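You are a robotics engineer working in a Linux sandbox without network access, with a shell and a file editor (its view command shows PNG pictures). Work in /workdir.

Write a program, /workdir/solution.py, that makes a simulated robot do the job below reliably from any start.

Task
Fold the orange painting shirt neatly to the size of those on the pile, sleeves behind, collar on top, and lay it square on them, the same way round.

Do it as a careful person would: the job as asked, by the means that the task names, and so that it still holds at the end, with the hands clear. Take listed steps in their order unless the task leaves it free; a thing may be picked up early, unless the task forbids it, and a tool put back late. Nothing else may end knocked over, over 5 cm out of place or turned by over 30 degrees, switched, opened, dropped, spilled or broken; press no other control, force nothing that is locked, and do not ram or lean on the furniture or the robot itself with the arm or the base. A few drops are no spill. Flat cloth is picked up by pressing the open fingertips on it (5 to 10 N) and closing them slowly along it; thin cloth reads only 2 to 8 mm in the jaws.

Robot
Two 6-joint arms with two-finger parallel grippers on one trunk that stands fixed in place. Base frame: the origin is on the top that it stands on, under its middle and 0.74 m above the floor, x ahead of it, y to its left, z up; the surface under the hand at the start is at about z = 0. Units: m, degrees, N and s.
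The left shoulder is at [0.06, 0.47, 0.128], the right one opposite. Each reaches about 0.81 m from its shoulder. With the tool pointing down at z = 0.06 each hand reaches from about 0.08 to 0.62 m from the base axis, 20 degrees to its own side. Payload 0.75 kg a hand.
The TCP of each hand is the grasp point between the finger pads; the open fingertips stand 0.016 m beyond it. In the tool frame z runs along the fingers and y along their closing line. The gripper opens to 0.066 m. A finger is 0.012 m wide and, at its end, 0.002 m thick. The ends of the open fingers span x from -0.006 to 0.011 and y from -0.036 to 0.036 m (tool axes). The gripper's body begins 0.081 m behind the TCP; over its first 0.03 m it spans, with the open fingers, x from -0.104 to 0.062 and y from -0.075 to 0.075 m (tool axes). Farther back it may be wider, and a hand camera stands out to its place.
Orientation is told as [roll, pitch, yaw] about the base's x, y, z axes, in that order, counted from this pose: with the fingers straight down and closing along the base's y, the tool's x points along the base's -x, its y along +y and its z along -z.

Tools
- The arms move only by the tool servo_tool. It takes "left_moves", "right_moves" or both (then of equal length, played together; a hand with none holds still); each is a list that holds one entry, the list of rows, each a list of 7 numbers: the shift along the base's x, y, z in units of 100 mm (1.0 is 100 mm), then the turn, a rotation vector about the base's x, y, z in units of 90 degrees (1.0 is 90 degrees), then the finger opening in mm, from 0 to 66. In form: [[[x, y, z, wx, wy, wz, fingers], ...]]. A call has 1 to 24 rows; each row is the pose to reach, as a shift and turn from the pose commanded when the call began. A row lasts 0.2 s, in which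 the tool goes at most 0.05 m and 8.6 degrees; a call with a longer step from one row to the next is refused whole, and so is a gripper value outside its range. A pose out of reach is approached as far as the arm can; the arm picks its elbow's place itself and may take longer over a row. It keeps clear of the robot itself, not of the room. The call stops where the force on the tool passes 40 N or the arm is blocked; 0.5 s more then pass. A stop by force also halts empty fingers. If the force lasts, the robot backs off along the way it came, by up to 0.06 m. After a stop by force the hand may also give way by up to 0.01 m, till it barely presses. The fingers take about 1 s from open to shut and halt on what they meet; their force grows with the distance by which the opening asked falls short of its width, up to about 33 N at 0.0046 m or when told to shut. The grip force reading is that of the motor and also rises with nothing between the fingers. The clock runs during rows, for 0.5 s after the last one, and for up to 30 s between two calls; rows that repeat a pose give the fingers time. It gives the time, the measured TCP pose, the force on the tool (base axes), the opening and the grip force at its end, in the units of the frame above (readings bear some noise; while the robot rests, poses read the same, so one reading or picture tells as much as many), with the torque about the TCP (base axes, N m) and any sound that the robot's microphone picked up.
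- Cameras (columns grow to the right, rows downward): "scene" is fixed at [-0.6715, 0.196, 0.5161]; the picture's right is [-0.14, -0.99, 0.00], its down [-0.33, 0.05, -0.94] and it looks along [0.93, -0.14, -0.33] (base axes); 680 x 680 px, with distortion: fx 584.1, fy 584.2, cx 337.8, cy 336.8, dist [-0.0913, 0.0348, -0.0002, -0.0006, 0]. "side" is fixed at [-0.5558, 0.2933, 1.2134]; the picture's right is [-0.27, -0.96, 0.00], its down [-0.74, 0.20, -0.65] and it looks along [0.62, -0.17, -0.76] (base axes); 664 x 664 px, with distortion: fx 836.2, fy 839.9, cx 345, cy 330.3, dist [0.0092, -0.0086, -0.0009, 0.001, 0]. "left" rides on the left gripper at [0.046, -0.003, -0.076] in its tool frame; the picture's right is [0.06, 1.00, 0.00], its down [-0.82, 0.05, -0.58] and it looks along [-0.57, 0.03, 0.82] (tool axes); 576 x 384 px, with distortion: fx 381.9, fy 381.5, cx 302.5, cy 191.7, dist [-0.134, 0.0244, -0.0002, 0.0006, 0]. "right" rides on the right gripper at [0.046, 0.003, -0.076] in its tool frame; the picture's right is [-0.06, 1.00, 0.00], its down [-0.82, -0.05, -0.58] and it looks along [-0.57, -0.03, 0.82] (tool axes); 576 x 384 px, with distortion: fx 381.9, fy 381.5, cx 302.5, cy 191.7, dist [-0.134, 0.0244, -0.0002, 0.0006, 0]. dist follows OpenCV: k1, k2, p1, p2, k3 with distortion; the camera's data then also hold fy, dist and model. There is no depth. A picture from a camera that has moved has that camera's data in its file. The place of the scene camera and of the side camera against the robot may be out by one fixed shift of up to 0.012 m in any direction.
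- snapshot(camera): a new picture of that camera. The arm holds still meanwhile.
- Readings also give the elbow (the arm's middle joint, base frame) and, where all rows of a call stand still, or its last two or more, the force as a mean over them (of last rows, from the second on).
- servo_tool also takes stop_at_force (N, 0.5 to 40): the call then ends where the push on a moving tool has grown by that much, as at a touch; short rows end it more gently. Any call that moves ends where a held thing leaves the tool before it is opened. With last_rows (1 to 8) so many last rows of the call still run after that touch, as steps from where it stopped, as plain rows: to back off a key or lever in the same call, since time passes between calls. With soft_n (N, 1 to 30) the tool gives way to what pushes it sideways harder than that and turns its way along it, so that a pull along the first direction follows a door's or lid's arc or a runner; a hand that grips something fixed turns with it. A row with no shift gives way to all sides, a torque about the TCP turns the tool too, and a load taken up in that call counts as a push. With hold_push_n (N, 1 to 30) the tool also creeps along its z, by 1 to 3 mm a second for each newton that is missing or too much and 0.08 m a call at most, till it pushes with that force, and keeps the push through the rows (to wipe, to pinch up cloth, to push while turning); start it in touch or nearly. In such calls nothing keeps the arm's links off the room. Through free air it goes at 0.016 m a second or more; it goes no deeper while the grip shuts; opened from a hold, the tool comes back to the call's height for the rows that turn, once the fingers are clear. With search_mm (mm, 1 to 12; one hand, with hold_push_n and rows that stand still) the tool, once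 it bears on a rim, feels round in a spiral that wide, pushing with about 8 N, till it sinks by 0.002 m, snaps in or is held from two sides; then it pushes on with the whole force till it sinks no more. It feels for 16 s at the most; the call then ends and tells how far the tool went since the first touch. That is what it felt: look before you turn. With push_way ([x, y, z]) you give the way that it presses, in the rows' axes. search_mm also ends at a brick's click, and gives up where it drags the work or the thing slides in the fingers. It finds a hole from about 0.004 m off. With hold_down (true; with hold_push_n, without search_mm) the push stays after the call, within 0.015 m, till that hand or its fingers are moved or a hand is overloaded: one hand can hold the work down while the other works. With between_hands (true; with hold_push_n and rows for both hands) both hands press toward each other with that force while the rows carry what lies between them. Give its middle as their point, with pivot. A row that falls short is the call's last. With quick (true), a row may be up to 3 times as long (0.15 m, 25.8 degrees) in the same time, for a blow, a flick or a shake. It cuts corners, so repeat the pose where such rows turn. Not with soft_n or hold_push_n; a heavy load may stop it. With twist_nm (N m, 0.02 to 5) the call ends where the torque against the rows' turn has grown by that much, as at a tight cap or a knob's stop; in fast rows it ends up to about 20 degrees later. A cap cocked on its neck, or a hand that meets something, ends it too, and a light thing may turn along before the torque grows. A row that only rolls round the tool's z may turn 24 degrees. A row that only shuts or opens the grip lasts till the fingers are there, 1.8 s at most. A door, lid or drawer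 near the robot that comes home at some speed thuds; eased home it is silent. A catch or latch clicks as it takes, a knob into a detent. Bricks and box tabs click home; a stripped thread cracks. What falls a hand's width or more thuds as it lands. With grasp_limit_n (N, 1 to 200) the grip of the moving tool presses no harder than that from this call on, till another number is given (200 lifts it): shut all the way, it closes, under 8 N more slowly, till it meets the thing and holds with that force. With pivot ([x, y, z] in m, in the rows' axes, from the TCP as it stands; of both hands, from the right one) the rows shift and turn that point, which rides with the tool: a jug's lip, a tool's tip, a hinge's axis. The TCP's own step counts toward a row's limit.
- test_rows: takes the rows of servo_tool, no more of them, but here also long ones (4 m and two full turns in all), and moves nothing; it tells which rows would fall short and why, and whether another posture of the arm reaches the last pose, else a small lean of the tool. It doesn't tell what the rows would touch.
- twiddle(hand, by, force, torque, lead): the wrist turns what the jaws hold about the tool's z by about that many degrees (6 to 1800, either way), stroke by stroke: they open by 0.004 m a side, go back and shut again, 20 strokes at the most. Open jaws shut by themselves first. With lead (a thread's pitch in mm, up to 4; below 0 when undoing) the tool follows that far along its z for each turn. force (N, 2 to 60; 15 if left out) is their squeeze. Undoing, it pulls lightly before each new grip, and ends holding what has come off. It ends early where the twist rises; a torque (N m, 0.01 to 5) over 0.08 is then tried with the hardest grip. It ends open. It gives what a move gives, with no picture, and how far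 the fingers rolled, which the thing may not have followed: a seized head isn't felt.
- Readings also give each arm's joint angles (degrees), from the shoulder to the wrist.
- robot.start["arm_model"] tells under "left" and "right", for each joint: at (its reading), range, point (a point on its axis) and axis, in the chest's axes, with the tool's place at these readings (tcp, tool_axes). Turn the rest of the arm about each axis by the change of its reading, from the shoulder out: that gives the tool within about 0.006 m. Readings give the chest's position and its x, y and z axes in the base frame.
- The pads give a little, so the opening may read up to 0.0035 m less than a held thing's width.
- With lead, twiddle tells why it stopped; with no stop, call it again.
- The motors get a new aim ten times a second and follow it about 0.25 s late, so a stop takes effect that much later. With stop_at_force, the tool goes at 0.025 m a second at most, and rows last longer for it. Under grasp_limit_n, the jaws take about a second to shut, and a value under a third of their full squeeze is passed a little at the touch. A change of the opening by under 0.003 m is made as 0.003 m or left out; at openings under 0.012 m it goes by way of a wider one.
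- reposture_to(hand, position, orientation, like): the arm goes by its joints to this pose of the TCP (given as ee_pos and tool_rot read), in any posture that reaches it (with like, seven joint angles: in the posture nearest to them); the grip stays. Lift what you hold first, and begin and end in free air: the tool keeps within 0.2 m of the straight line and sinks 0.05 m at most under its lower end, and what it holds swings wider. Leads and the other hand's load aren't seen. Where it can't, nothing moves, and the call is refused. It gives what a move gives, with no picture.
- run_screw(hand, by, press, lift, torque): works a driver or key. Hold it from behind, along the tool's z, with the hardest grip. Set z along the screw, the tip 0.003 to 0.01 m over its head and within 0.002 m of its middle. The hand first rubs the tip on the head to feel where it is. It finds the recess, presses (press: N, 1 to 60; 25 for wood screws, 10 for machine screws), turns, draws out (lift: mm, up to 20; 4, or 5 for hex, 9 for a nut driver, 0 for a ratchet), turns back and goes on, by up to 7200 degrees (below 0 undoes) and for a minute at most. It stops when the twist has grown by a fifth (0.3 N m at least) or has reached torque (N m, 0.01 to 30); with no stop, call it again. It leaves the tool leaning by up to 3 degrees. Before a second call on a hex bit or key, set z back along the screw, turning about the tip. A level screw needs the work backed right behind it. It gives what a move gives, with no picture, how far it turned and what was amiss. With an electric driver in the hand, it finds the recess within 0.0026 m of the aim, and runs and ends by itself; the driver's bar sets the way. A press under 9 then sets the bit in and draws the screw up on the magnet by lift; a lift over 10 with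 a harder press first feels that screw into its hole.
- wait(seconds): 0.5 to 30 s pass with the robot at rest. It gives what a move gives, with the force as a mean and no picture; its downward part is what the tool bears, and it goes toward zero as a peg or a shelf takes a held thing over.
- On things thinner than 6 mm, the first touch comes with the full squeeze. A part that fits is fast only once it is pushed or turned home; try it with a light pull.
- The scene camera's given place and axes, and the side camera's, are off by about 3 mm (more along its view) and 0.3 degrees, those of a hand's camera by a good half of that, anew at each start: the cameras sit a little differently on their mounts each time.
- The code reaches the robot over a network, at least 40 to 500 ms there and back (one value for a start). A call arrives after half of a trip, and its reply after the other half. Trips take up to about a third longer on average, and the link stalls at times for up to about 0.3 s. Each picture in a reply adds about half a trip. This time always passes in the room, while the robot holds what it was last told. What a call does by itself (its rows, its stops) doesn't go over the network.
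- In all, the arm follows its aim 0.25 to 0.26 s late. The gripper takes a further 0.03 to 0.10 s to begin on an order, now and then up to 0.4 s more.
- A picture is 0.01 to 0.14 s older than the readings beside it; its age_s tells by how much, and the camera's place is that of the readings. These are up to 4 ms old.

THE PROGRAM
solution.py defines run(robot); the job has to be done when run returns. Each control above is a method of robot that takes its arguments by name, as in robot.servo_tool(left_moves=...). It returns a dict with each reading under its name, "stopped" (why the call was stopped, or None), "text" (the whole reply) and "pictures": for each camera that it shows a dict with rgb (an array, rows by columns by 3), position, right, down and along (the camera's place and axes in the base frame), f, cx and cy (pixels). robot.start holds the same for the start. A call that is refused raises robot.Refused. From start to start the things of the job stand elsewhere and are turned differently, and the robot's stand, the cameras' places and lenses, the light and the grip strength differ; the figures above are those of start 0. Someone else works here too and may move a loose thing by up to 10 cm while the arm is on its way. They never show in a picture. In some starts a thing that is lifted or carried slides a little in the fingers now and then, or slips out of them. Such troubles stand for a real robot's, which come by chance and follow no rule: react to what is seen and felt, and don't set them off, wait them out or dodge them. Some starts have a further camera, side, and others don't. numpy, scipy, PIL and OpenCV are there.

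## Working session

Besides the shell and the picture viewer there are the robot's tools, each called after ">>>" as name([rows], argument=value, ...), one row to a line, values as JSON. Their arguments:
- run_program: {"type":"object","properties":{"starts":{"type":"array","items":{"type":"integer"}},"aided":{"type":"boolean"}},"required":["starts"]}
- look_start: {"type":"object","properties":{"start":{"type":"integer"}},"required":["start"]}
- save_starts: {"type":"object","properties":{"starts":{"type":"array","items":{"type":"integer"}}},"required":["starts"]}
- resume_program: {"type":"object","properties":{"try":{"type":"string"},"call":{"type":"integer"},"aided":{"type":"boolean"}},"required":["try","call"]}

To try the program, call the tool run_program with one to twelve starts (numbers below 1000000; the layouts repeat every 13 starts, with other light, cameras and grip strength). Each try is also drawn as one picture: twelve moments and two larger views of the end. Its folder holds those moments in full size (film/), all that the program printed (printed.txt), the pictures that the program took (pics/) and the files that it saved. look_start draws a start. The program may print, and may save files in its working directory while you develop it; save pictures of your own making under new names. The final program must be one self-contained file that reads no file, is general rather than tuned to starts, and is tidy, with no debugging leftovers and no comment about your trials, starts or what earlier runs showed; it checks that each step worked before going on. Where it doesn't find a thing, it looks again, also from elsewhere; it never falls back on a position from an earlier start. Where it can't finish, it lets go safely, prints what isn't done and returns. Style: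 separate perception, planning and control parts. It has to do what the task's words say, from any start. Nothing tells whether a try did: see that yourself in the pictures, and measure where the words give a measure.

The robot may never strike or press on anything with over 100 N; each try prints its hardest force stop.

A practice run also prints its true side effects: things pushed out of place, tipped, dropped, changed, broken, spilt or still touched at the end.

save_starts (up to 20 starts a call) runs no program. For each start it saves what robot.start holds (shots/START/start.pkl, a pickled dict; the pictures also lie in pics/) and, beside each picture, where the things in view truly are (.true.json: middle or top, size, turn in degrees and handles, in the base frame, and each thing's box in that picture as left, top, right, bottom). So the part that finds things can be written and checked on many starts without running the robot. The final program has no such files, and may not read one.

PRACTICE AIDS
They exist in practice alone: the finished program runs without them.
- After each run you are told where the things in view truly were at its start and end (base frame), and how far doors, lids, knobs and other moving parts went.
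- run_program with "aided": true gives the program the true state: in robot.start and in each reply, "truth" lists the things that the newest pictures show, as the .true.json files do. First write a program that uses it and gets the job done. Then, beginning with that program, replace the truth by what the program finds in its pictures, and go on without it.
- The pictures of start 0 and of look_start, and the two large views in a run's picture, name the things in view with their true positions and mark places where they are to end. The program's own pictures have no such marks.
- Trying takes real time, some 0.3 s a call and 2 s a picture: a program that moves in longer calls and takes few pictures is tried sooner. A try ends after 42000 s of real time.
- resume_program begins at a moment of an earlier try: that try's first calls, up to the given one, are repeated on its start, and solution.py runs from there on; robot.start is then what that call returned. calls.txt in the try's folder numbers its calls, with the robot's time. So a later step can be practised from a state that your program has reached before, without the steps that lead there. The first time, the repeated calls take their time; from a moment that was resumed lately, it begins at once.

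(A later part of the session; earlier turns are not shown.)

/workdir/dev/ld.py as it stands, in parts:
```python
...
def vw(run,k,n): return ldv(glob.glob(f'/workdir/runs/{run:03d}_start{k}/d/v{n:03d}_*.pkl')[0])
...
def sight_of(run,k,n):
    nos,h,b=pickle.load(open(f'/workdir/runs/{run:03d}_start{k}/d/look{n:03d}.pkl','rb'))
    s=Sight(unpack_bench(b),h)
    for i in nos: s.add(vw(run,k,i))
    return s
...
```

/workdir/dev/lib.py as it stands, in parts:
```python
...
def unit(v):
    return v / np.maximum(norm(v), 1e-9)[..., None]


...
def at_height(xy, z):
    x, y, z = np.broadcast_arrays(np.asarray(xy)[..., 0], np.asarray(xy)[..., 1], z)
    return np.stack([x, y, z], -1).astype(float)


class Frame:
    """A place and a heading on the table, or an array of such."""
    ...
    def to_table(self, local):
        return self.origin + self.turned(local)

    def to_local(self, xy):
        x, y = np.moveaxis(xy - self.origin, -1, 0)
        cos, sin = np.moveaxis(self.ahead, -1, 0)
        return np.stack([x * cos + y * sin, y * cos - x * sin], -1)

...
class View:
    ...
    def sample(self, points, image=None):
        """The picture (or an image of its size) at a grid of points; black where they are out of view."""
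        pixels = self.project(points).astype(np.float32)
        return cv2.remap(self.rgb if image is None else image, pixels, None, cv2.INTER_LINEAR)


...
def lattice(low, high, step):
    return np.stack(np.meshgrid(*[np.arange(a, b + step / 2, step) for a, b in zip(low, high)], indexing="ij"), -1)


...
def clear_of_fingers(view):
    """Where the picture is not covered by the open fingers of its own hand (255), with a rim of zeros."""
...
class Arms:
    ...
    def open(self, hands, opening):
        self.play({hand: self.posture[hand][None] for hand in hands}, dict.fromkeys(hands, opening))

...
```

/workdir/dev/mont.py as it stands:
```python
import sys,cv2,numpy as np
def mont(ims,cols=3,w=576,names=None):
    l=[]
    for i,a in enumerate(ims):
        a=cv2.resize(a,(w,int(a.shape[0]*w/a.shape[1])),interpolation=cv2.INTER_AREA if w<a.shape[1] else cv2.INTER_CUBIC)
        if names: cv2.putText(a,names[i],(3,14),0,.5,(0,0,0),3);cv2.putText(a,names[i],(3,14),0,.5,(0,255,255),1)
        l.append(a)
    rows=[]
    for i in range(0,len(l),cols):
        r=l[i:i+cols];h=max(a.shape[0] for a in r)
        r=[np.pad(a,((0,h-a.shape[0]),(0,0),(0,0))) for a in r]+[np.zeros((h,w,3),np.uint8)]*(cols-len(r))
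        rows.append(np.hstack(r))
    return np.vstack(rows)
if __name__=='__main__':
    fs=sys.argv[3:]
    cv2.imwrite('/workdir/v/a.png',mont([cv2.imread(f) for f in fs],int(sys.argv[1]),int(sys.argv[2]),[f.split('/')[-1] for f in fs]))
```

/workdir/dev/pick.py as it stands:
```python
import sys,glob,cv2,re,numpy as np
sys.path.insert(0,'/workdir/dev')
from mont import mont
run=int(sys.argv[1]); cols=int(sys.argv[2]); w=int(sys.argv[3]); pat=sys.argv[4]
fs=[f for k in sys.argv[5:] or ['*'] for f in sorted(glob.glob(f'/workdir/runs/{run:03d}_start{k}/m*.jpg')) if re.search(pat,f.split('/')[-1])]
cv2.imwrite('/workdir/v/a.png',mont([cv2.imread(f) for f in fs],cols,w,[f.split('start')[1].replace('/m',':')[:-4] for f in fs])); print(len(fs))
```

View /workdir/v/a.png

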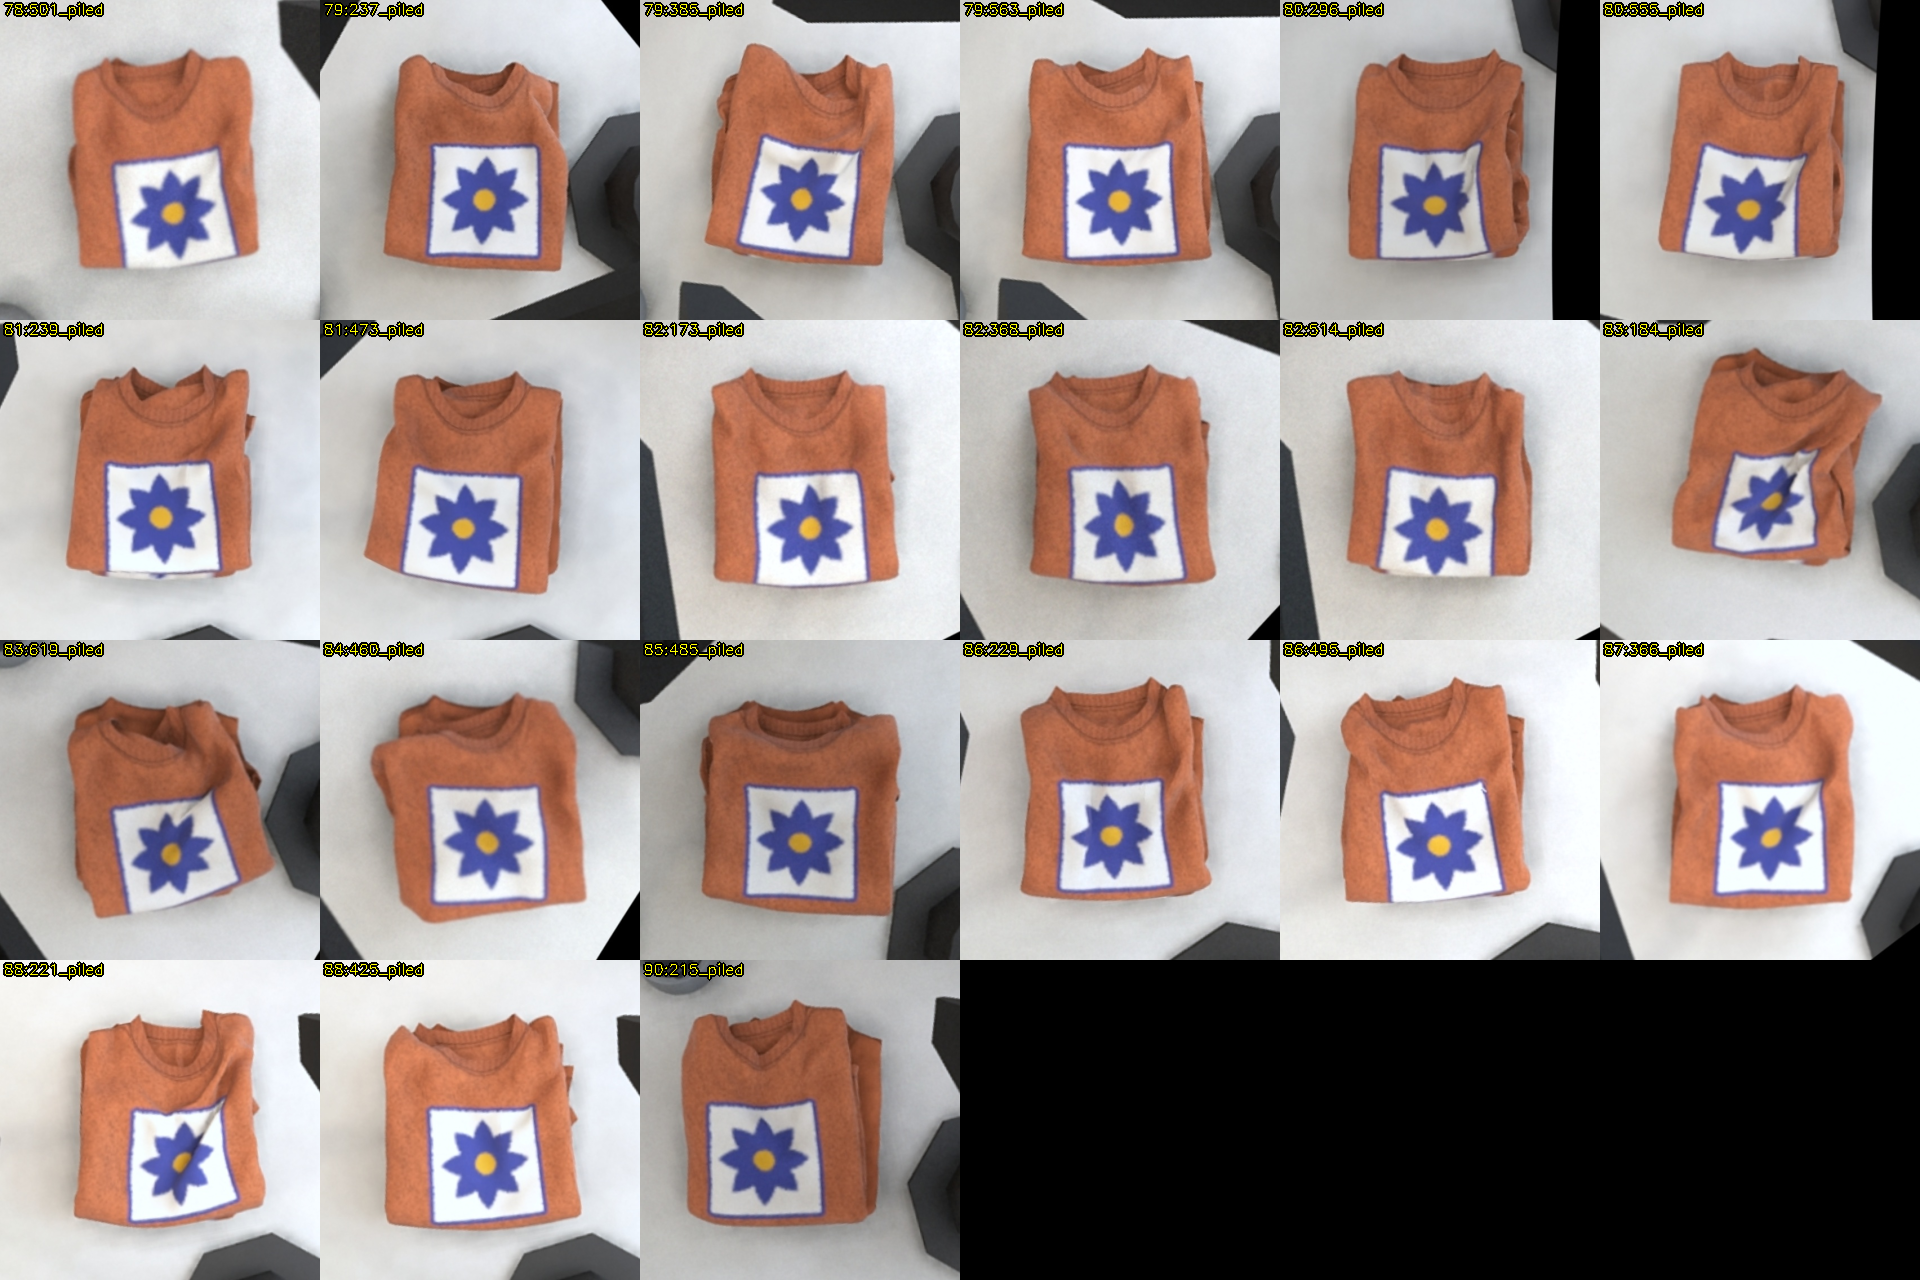

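```bash
cd /workdir/dev; ./py pick.py 23 4 480 '_ob' 80 88 83; grep -h -B30 -m1 "^HEM" ../runs/023_start80/log.txt | grep view | tail -2 | cut -c1-60
```

```text
14
#268 view left [[0.212, 0.022, 0.01], [0.274, -0.001, 0.011]
#269 view right [[0.212, 0.022, 0.01], [0.274, -0.001, 0.011
```

View /workdir/v/a.png

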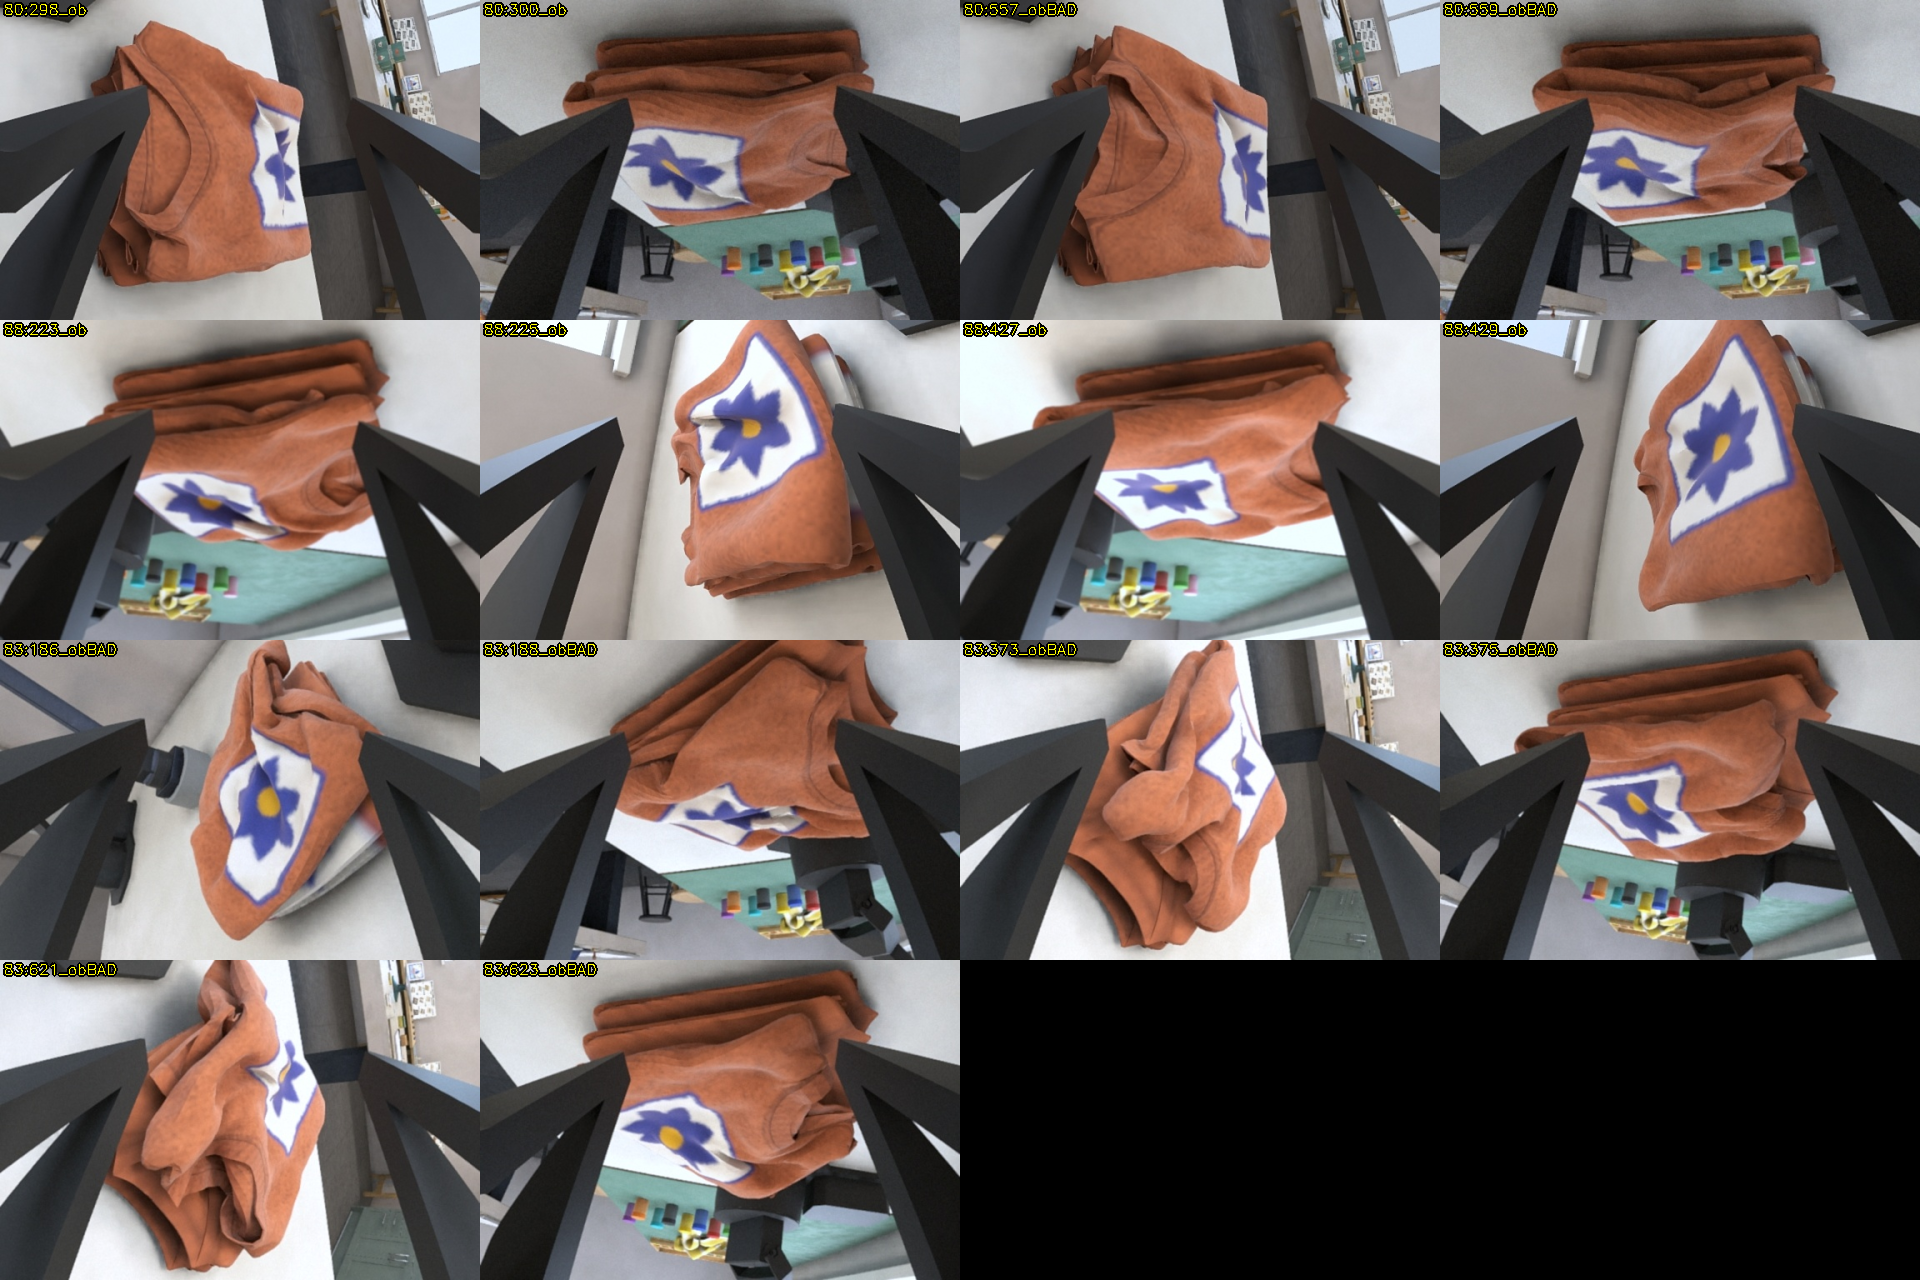

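```bash
cd /workdir/dev; cat > t24.py <<'E'
from ld import *
import re
run=int(sys.argv[1]); ims=[];lab=[]
for a in sys.argv[2:]:
    k,n=map(int,a.split(':'))
    h=max(x for x in (int(re.search(r'hem(\d+)',f).group(1)) for f in glob.glob(f'/workdir/runs/{run:03d}_start{k}/d/hem*.pkl')) if x<n)
    for i in (h-1,h): v=vw(run,k,i); ims.append(v.rgb[...,::-1].copy()); lab.append(f'{k}:{i} {v.hand}')
cv2.imwrite('/workdir/v/a.png',mont(ims,4,480,lab))
E
./py t24.py 23 80:276 80:535 88:200 81:453 79:543 88:404 87:187 81:218
```

```text
(no output)
```

View /workdir/v/a.png

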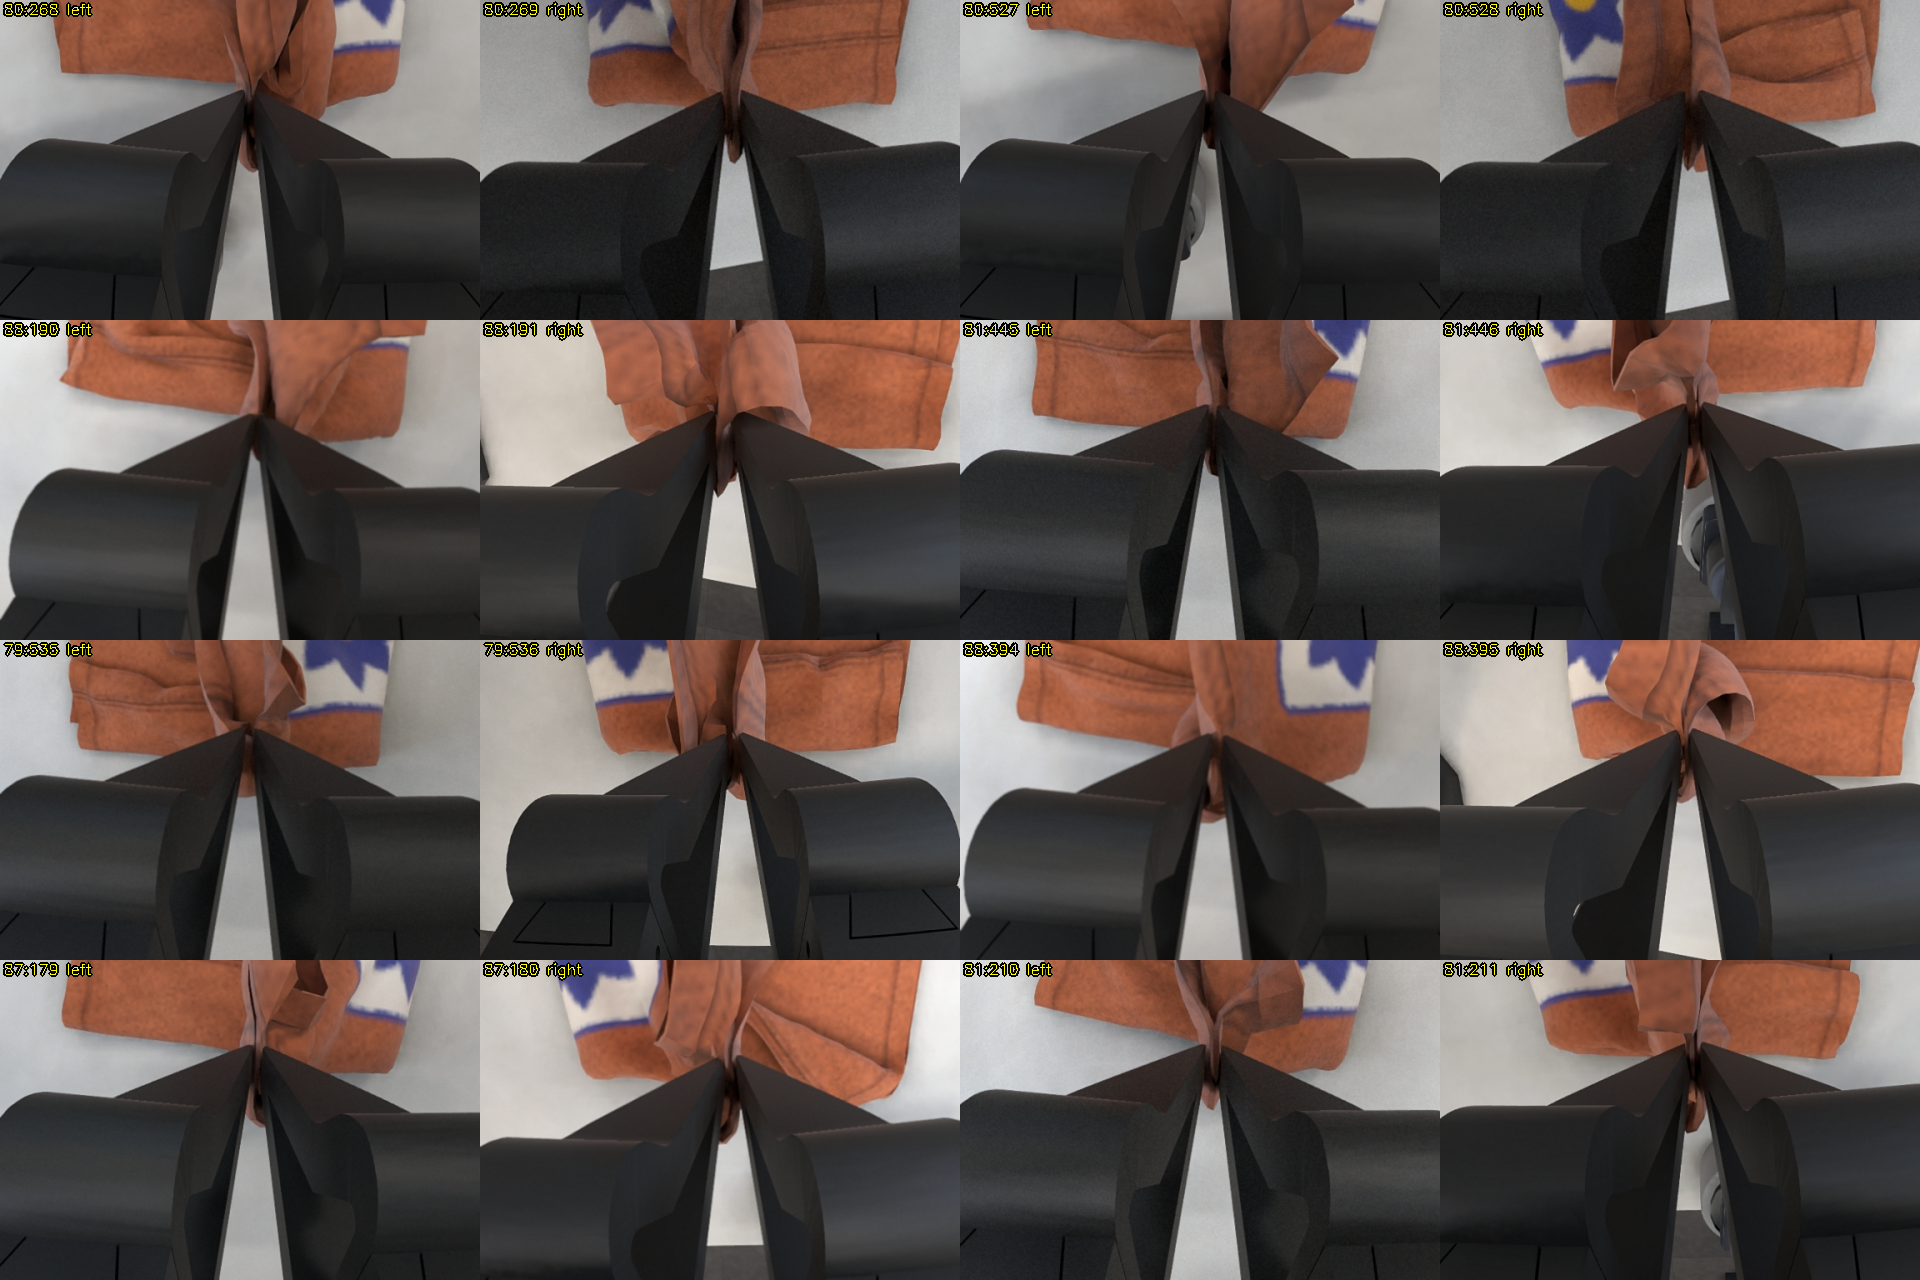

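```bash
cd /workdir/dev; cat > t25.py <<'E'
from ld import *
import re,ast
run=int(sys.argv[1]); ims=[];lab=[]
for a in sys.argv[2:]:
    k,n=map(int,a.split(':')); D=f'/workdir/runs/{run:03d}_start{k}/'
    t=max(x for x in (int(re.search(r'm(\d+)_towed',f).group(1)) for f in glob.glob(D+'m*towed.jpg')) if x<n)
    L=open(D+'log.txt').read().split('\n'); i=next(i for i,l in enumerate(L) if l.startswith(f'#{t} view'))
    tw=next(x for x in L[i:] if x.startswith('TOWED')); m=re.search(r'\[ *(\S+) +(\S+?) *\] (\S+) L (\S+)',tw); x,y,an,Ln=map(float,m.groups()); F=Frame([x,y],np.radians(an))
    mv=next(x for x in L[i:] if x.startswith('MOVE half')); g=np.array(ast.literal_eval(mv.split('from ')[1].split(' to ')[0]))
    s=sight_of(run,k,t); xy=F.to_table(lattice([Ln-.3,-.17],[Ln+.04,.17],.001)); im=np.zeros(xy.shape[:2]+(3,),np.uint8); q=np.zeros(xy.shape[:2])
    for v in s.views:
        P=at_height(xy,.01); c=(v.sample(P,clear_of_fingers(v))==255)*unit(v.position-P)[...,2]; b=c>q; im[b]=v.sample(P)[b]; q[b]=c[b]
    im=im[...,::-1].copy()
    for p in g: cv2.circle(im,tuple(np.int32((F.to_local(p[:2])-[Ln-.3,-.17])[::-1]*1000).tolist()),3,(0,255,255),-1)
    ims+=[im[::-1,::-1].copy(),cv2.imread(glob.glob(D+f'm{n:03d}_*')[0])]; lab+=[f'{k}:{t}',f'{k}:{n}']
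cv2.imwrite('/workdir/v/a.png',mont(ims,8,240,lab))
E
./py t25.py 23 80:276 80:535 80:722 83:163 83:338 84:172 84:624 88:200 81:453 82:153 78:466 90:194 79:207 79:543 88:404 87:187 81:218 82:348 85:350 85:464
```

```text
(no output)
```

View /workdir/v/a.png

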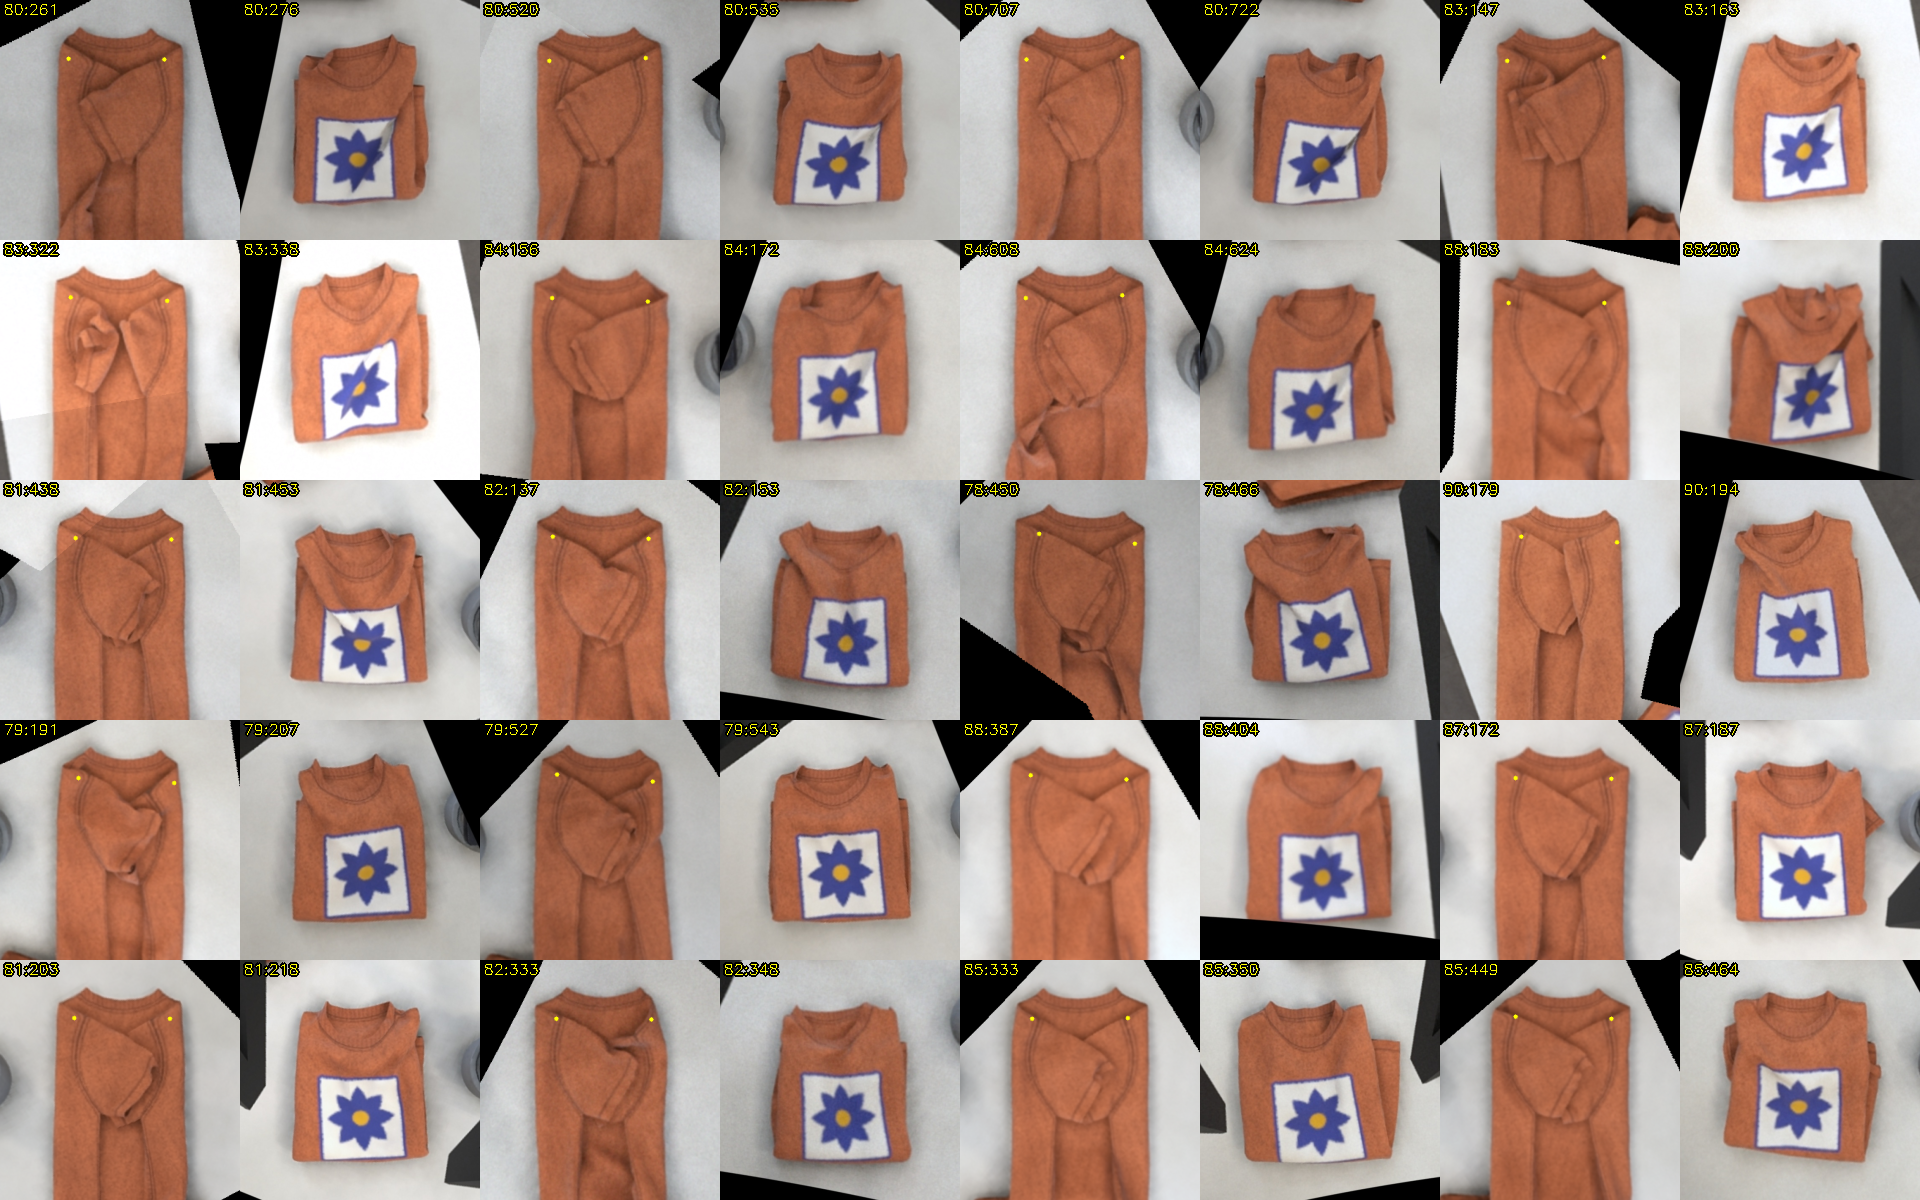

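```bash
cd /workdir/dev; cat t_reach.py; grep -h "^BENCH" ../runs/023_start{79,80,83,84,90}/log.txt | cut -c1-140; for s in 79 80 83 84 90; do echo $s; grep -hE "^(LIE flat|STRIP|TOWED|PACKET)" ../runs/023_start$s/log.txt | cut -c1-75 | grep -v "^LIE" ; done; sed -n 110,204p ../src/00_geometry.py
```

```text
from ld import *
import lib,json,time
lib.log=lambda *a: os.environ.get('V') and print('   ',*a)
exec(os.environ.get('X',''),lib.__dict__)
def bench_of(k):
    if k>=100:
        r=np.random.default_rng(k); wall=k%2
        while True:
            front=r.uniform(.56,.65) if wall else r.uniform(.39,.47)
            c=np.array([front-r.uniform(.34,.46),-r.uniform(.15,.31)] if wall else [front-r.uniform(.22,.31),r.uniform(.17,.3)]); a=np.radians(r.uniform(-33,33)+180*(1-wall))
            b=Bench(Pile(Frame(c-.066*heading(a),a),.036,.049,.188),[(front-.69,not wall),(front,bool(wall))])
            if b.pile.distance(np.zeros(2))>.075 and b.pile.distance(SHOULDER[b.stacker][:2])>.115: print(f' {k} lay',round(front,2),c.round(2),round(np.degrees(a)),end=' '); return b
    T=[t for f in glob.glob(f'/workdir/shots/{k}/pics/*.true.json')+glob.glob(f'/workdir/shots/{k+13}/pics/*.true.json') for t in json.load(open(f))['things']]
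    p=max([t for t in T if 'folded' in t['name']],key=lambda t:t['centre'][2]); a=np.radians(p['yaw']+90)
    front={1:.582,7:.594,2:.452,5:.401,6:.457,11:.448,12:.399}.get(k%13,.644); wall=p['centre'][1]<0
    return Bench(Pile(Frame(np.array(p['centre'][:2])-.066*heading(a),a),.036,.049,.188),[(front-.69,not wall),(front,wall)])
def painted(b,mask):
    s=Sight(b,.004); s.rgb[:]=200; s.rgb[mask]=(190,95,55); s.quality[:]=1; s.trace_cloth(); return s
def ob(b,poly,a): return Oblong(painted(b,polygon_mask(poly)),a)
def desc(m):
    out=f'cost {m.cost:.2f} n {len(m.rows)}'
    for i,(h,t) in enumerate(m.tracks.items()):
        p,A=tool_pose(h,t); out+=f' | {h[0]}'
        for r,w in ((m.pinch,m.waypoints[0]),(m.release,m.waypoints[-1])):
            out+=f' r{norm((p[r]-SHOULDER[h])[:2]):.2f} tilt{np.degrees(np.arccos(-A[r,2,2])):.0f} tw{np.degrees(wrap(bearing(A[r,:2,1])-np.pi/2-w[i,3],np.pi)):.0f}'
    return out
if __name__=='__main__':
  for k in map(int,sys.argv[1:] or range(13)):
    b=bench_of(k); room=Room(*b.walls,b.pile)
    l0=Lie(Frame([.2,-.1*b.side],b.side*np.pi/2)); s0=painted(b,l0.depth(MAP_XY)>0); m=plan_spreading(b,room,s0,BITE,side_grips(s0,l0,-b.side),-b.side); o=m.outcome
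    f=Frame((o[0]+o[-1])/2,bearing(o[8]-(o[0]+o[-1])/2)); print(' ',k,'lay',f.origin.round(2),np.degrees(f.angle).round())
    lie=Lie(f)
    for sign in (-b.side,b.side):
        fold=side_fold(lie,sign,.188)
        try: plan_side_fold(b,room,painted(b,lie.depth(MAP_XY)>0),BITE,lie,sign,fold)
        except Trouble as e: print('  side',e)
        lie=Lie(f,lie.folds+[fold])
    st=Oblong(painted(b,lie.depth(MAP_XY)>0),f.angle)
    try:
        m=plan_towing(b,room,st,BITE); tow=st.length-st.frame.beyond(m.outcome).max(); print(f'  tow {tow:.2f}',desc(m))
        top=Oblong(painted(b,(lie.depth(MAP_XY+tow*f.ahead)>0)&(b.pile.distance(MAP_XY)>.02)),f.angle)
        m=plan_half_fold(b,room,top,BITE); print(f'  fold h {m.waypoints[2][0,2]:.2f} gap {b.pile.distance(around(m.outcome,.01)).min():.3f}',desc(m))
        p=ob(b,m.outcome,f.angle+np.pi); T=place_on_pile(b.pile,p)
        p.tips=np.array([[.23,.05],[.23,-.05]]); p.collar_lane=0; p.skew=.02; p.strip_lane=0; p.width=.188; p.handles=np.array([[.151,-.094],[.151,.094]])
        try: print('  refold',desc(plan_refolding(b,room,p,BITE)))
        except Trouble: print('  refold NO')
        m=plan_carrying(b,room,p,BITE); print('  carry',m and pitches(m))
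        m=plan_clearing(b,room); print('  clear',round(m.cost,2))
    except Trouble as e: print('  ',e)
BENCH -0.10700000000000001 0.582 (np.float64(-0.30700000000000005), np.float64(0.582)) left [ 0.1289 -0.2606] -8.474268727698227 0.035731115
BENCH -0.24000000000000002 0.45099999999999996 (np.float64(-0.24000000000000002), np.float64(0.701)) right [0.2096 0.2492] 167.9126171645188
BENCH -0.258 0.401 (np.float64(-0.458), np.float64(0.651)) right [0.1483 0.2526] -145.2236619102524 0.03627443682039603 0.044999999999999915
BENCH -0.24000000000000002 0.45199999999999996 (np.float64(-0.24000000000000002), np.float64(0.702)) right [0.2211 0.2597] -176.705777572120
BENCH -0.258 0.401 (np.float64(-0.458), np.float64(0.651)) right [0.0997 0.2203] -150.70554930985983 0.034655540948823955 0.0469999999999999
79
STRIP [ 0.217 -0.106] 94.0 L 0.436 W 0.180 bulge 0.004 tips [ 0.437  0.048 
TOWED [ 0.223 -0.233] 96.9 L 0.380 W 0.179 bulge 0.073 tips [ 0.382  0.042 
PACKET True True [0.172 0.147] -91.6 L 0.232 W 0.183 bulge 0.003 tips [ 0.2
STRIP [ 0.216 -0.1  ] 92.5 L 0.435 W 0.184 bulge 0.004 tips [ 0.433  0.05  
TOWED [ 0.214 -0.281] 93.7 L 0.435 W 0.180 bulge 0.006 tips [ 0.434  0.048 
PACKET True True [0.169 0.148] -83.6 L 0.230 W 0.188 bulge 0.002 tips [ 0.2
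STRIP [ 0.228 -0.094] 88.3 L 0.429 W 0.189 bulge 0.004 tips [ 0.431  0.044 
TOWED [ 0.214 -0.283] 92.1 L 0.420 W 0.182 bulge 0.012 tips [ 0.423  0.042 
PACKET True True [0.206 0.147] -90.4 L 0.226 W 0.197 bulge 0.002 tips [ 0.2
80
STRIP [0.24  0.068] -99.7 L 0.429 W 0.177 bulge 0.002 tips [ 0.429  0.058  
TOWED [0.239 0.137] -99.8 L 0.304 W 0.177 bulge 0.128 tips [ 0.304  0.056  
PACKET True True [ 0.204 -0.143] 79.0 L 0.226 W 0.185 bulge 0.004 tips [ 0.
STRIP [0.24  0.062] -99.2 L 0.423 W 0.176 bulge 0.003 tips [ 0.423  0.054  
TOWED [0.23  0.136] -102.3 L 0.297 W 0.177 bulge 0.006 tips [ 0.296  0.054 
PACKET True True [ 0.194 -0.134] 78.1 L 0.217 W 0.177 bulge 0.006 tips [ 0.
STRIP [0.216 0.078] -96.2 L 0.426 W 0.174 bulge 0.002 tips [ 0.426  0.06   
TOWED [0.214 0.143] -98.4 L 0.300 W 0.175 bulge 0.003 tips [ 0.301  0.058  
PACKET True False [ 0.194 -0.137] 84.9 L 0.212 W 0.186 bulge 0.002 tips [ 0
83
STRIP [0.238 0.055] -96.8 L 0.444 W 0.185 bulge 0.002 tips [ 0.447  0.052  
TOWED [0.269 0.291] -99.6 L 0.442 W 0.181 bulge 0.009 tips [ 0.442  0.058  
PACKET True True [ 0.19  -0.164] 79.8 L 0.232 W 0.188 bulge 0.001 tips [ 0.
STRIP [0.234 0.059] -98.0 L 0.433 W 0.193 bulge 0.002 tips [ 0.435  0.05   
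TOWED [0.262 0.28 ] -98.7 L 0.434 W 0.190 bulge 0.002 tips [ 0.436  0.052  
PACKET True False [ 0.201 -0.147] 78.5 L 0.244 W 0.191 bulge 0.002 tips [ 0
PACKET True True [ 0.206 -0.144] 79.9 L 0.235 W 0.192 bulge 0.003 tips [ 0.
STRIP [0.224 0.073] -94.3 L 0.432 W 0.193 bulge 0.003 tips [ 0.437  0.05   
TOWED [0.237 0.276] -95.1 L 0.420 W 0.186 bulge 0.015 tips [ 0.421  0.052  
PACKET True True [ 0.188 -0.144] 85.5 L 0.229 W 0.199 bulge 0.002 tips [ 0.
84
STRIP [0.209 0.092] -92.5 L 0.433 W 0.185 bulge 0.006 tips [ 0.434  0.052  
TOWED [0.193 0.155] -94.8 L 0.302 W 0.190 bulge 0.003 tips [ 0.304  0.052  
PACKET True True [ 0.16  -0.153] 86.7 L 0.233 W 0.191 bulge 0.002 tips [ 0.
STRIP [0.23  0.086] -94.4 L 0.434 W 0.180 bulge 0.003 tips [ 0.435  0.056  
STRIP [0.229 0.082] -94.5 L 0.422 W 0.184 bulge 0.002 tips [ 0.422  0.052  
TOWED [0.225 0.158] -96.6 L 0.321 W 0.183 bulge 0.012 tips [ 0.321  0.056  
TOWED [0.221 0.159] -97.0 L 0.319 W 0.183 bulge 0.012 tips [ 0.316  0.056  
PACKET True False [ 0.202 -0.149] 84.2 L 0.222 W 0.186 bulge 0.008 tips [ 0
PACKET True True [ 0.189 -0.129] 84.0 L 0.239 W 0.208 bulge 0.003 tips [ 0.
STRIP [0.227 0.091] -94.3 L 0.424 W 0.187 bulge 0.004 tips [ 0.422  0.06   
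TOWED [0.208 0.157] -96.7 L 0.312 W 0.186 bulge 0.014 tips [ 0.312  0.058  
PACKET True True [ 0.169 -0.149] 83.2 L 0.219 W 0.201 bulge 0.012 tips [ 0.
90
STRIP [0.26  0.026] -109.2 L 0.436 W 0.181 bulge 0.004 tips [ 0.442  0.038 
TOWED [0.335 0.253] -110.0 L 0.438 W 0.176 bulge 0.004 tips [ 0.44   0.036 
PACKET True True [ 0.194 -0.109] 63.9 L 0.232 W 0.179 bulge 0.008 tips [ 0.
    return matrix


def turn_between(start, end):
    return Rotation.from_matrix(end @ np.swapaxes(start, -1, -2)).as_rotvec()


def arm_chain(hand, q):
    """Elbow, TCP and tool axes at the joint angles q."""
    sense = -SIDE[hand]
    swing = turn(2, sense * q[..., 0])
    elbow = SHOULDER[hand] + UPPER_ARM * (swing @ turn(1, q[..., 1] + ELBOW_CRANK))[..., 2]
    forearm = swing @ turn(1, q[..., 1] + q[..., 2])
    axes = forearm @ turn(2, sense * q[..., 3]) @ turn(1, q[..., 4]) @ turn(2, sense * q[..., 5])
    return elbow, elbow + FOREARM * forearm[..., 2] + TOOL_LENGTH * axes[..., 2], axes


def tool_pose(hand, q):
    return arm_chain(hand, q)[1:]


def joints_for(hand, tcp, axes):
    """Joint angles for tool poses, and whether the arm can take them."""
    sense = -SIDE[hand]
    wrist = tcp - TOOL_LENGTH * axes[..., 2] - SHOULDER[hand]
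    span = np.maximum(norm(wrist), 1e-3)
    bend = np.arccos(np.clip((span ** 2 - UPPER_ARM ** 2 - FOREARM ** 2) / (2 * UPPER_ARM * FOREARM), -1, 1))
    rise = np.arccos(np.clip((span ** 2 + UPPER_ARM ** 2 - FOREARM ** 2) / (2 * UPPER_ARM * span), -1, 1))
    upper = np.arctan2(norm(wrist[..., :2]), wrist[..., 2]) - rise
    swing = bearing(wrist)
    rest = np.swapaxes(turn(2, swing) @ turn(1, upper + bend), -1, -2) @ axes
    q = np.stack([sense * swing, upper - ELBOW_CRANK, bend + ELBOW_CRANK,
                  sense * np.arctan2(rest[..., 1, 2], rest[..., 0, 2]),
                  np.arccos(np.clip(rest[..., 2, 2], -1, 1)),
                  sense * np.arctan2(rest[..., 2, 1], -rest[..., 2, 0])], -1)
    return q, np.all((q > JOINT_MIN) & (q < JOINT_MAX), -1)


def tool_axes(yaw, lean):
    """Fingers that close level, across the heading yaw, and point down, tilted toward it by lean."""
    return turn(2, yaw) @ turn(1, np.pi - np.asarray(lean))


def arm_balls(hand, q):
    """Centres of the balls that cover the gripper and the forearm."""
    elbow, tcp, axes = arm_chain(hand, q)
    gripper = tcp[..., None, :] + GRIPPER_BALLS[:, :3] @ np.swapaxes(axes, -1, -2)
    wrist = gripper[..., -1:, :]
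    forearm = wrist + (elbow[..., None, :] - wrist) * np.array([0.22, 0.45, 0.7, 1.0])[:, None]
    return np.concatenate([gripper, forearm], -2)


def gap_between_arms(left_q, right_q):
    left, right = arm_balls("left", left_q), arm_balls("right", right_q)
    gaps = norm(left[..., :, None, :] - right[..., None, :, :]) - OPEN_HAND_RADII[:, None] - OPEN_HAND_RADII
    return gaps.min((-1, -2))


class View:
    """A picture from the camera on a hand whose joints read so, with the camera's place and lens."""

    def __init__(self, picture, hand, joints):
        self.rgb = np.ascontiguousarray(picture["rgb"], np.uint8)
        self.position = np.asarray(picture["position"], float)
        self.axes = np.column_stack([picture["right"], picture["down"], picture["along"]])
        self.focal = np.array([picture["f"], picture.get("fy", picture["f"])])
        self.centre = np.array([picture["cx"], picture["cy"]])
        self.distortion = np.asarray(picture.get("dist", np.zeros(5)), float)
        tcp, axes = tool_pose(hand, joints)
        self.hand, self.joints = hand, joints
        self.mount = axes.T @ (self.position - tcp), axes.T @ self.axes

    def correct(self, errors):
        """Move the camera to where it is with these errors of six joints and of its mount's turn."""
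        tcp, axes = tool_pose(self.hand, self.joints + errors[:6])
        self.position = tcp + axes @ self.mount[0]
        self.axes = axes @ cv2.Rodrigues(errors[6:9].copy())[0] @ self.mount[1]

    def project(self, points):
        local = (points - self.position) @ self.axes
        depth = np.maximum(local[..., 2], 1e-3)
        x, y = local[..., 0] / depth, local[..., 1] / depth
        k1, k2, p1, p2, k3 = self.distortion
        r2 = x * x + y * y
        gain = 1 + r2 * (k1 + r2 * (k2 + r2 * k3))
        bent = np.stack([x * gain + 2 * p1 * x * y + p2 * (r2 + 2 * x * x),
                         y * gain + 2 * p2 * x * y + p1 * (r2 + 2 * y * y)], -1)
        return np.where((r2 < 1.6)[..., None], bent * self.focal + self.centre, -1e4)

    def sample(self, points, image=None):
        """The picture (or an image of its size) at a grid of points; black where they are out of view."""
        pixels = self.project(points).astype(np.float32)
        return cv2.remap(self.rgb if image is None else image, pixels, None, cv2.INTER_LINEAR)
```

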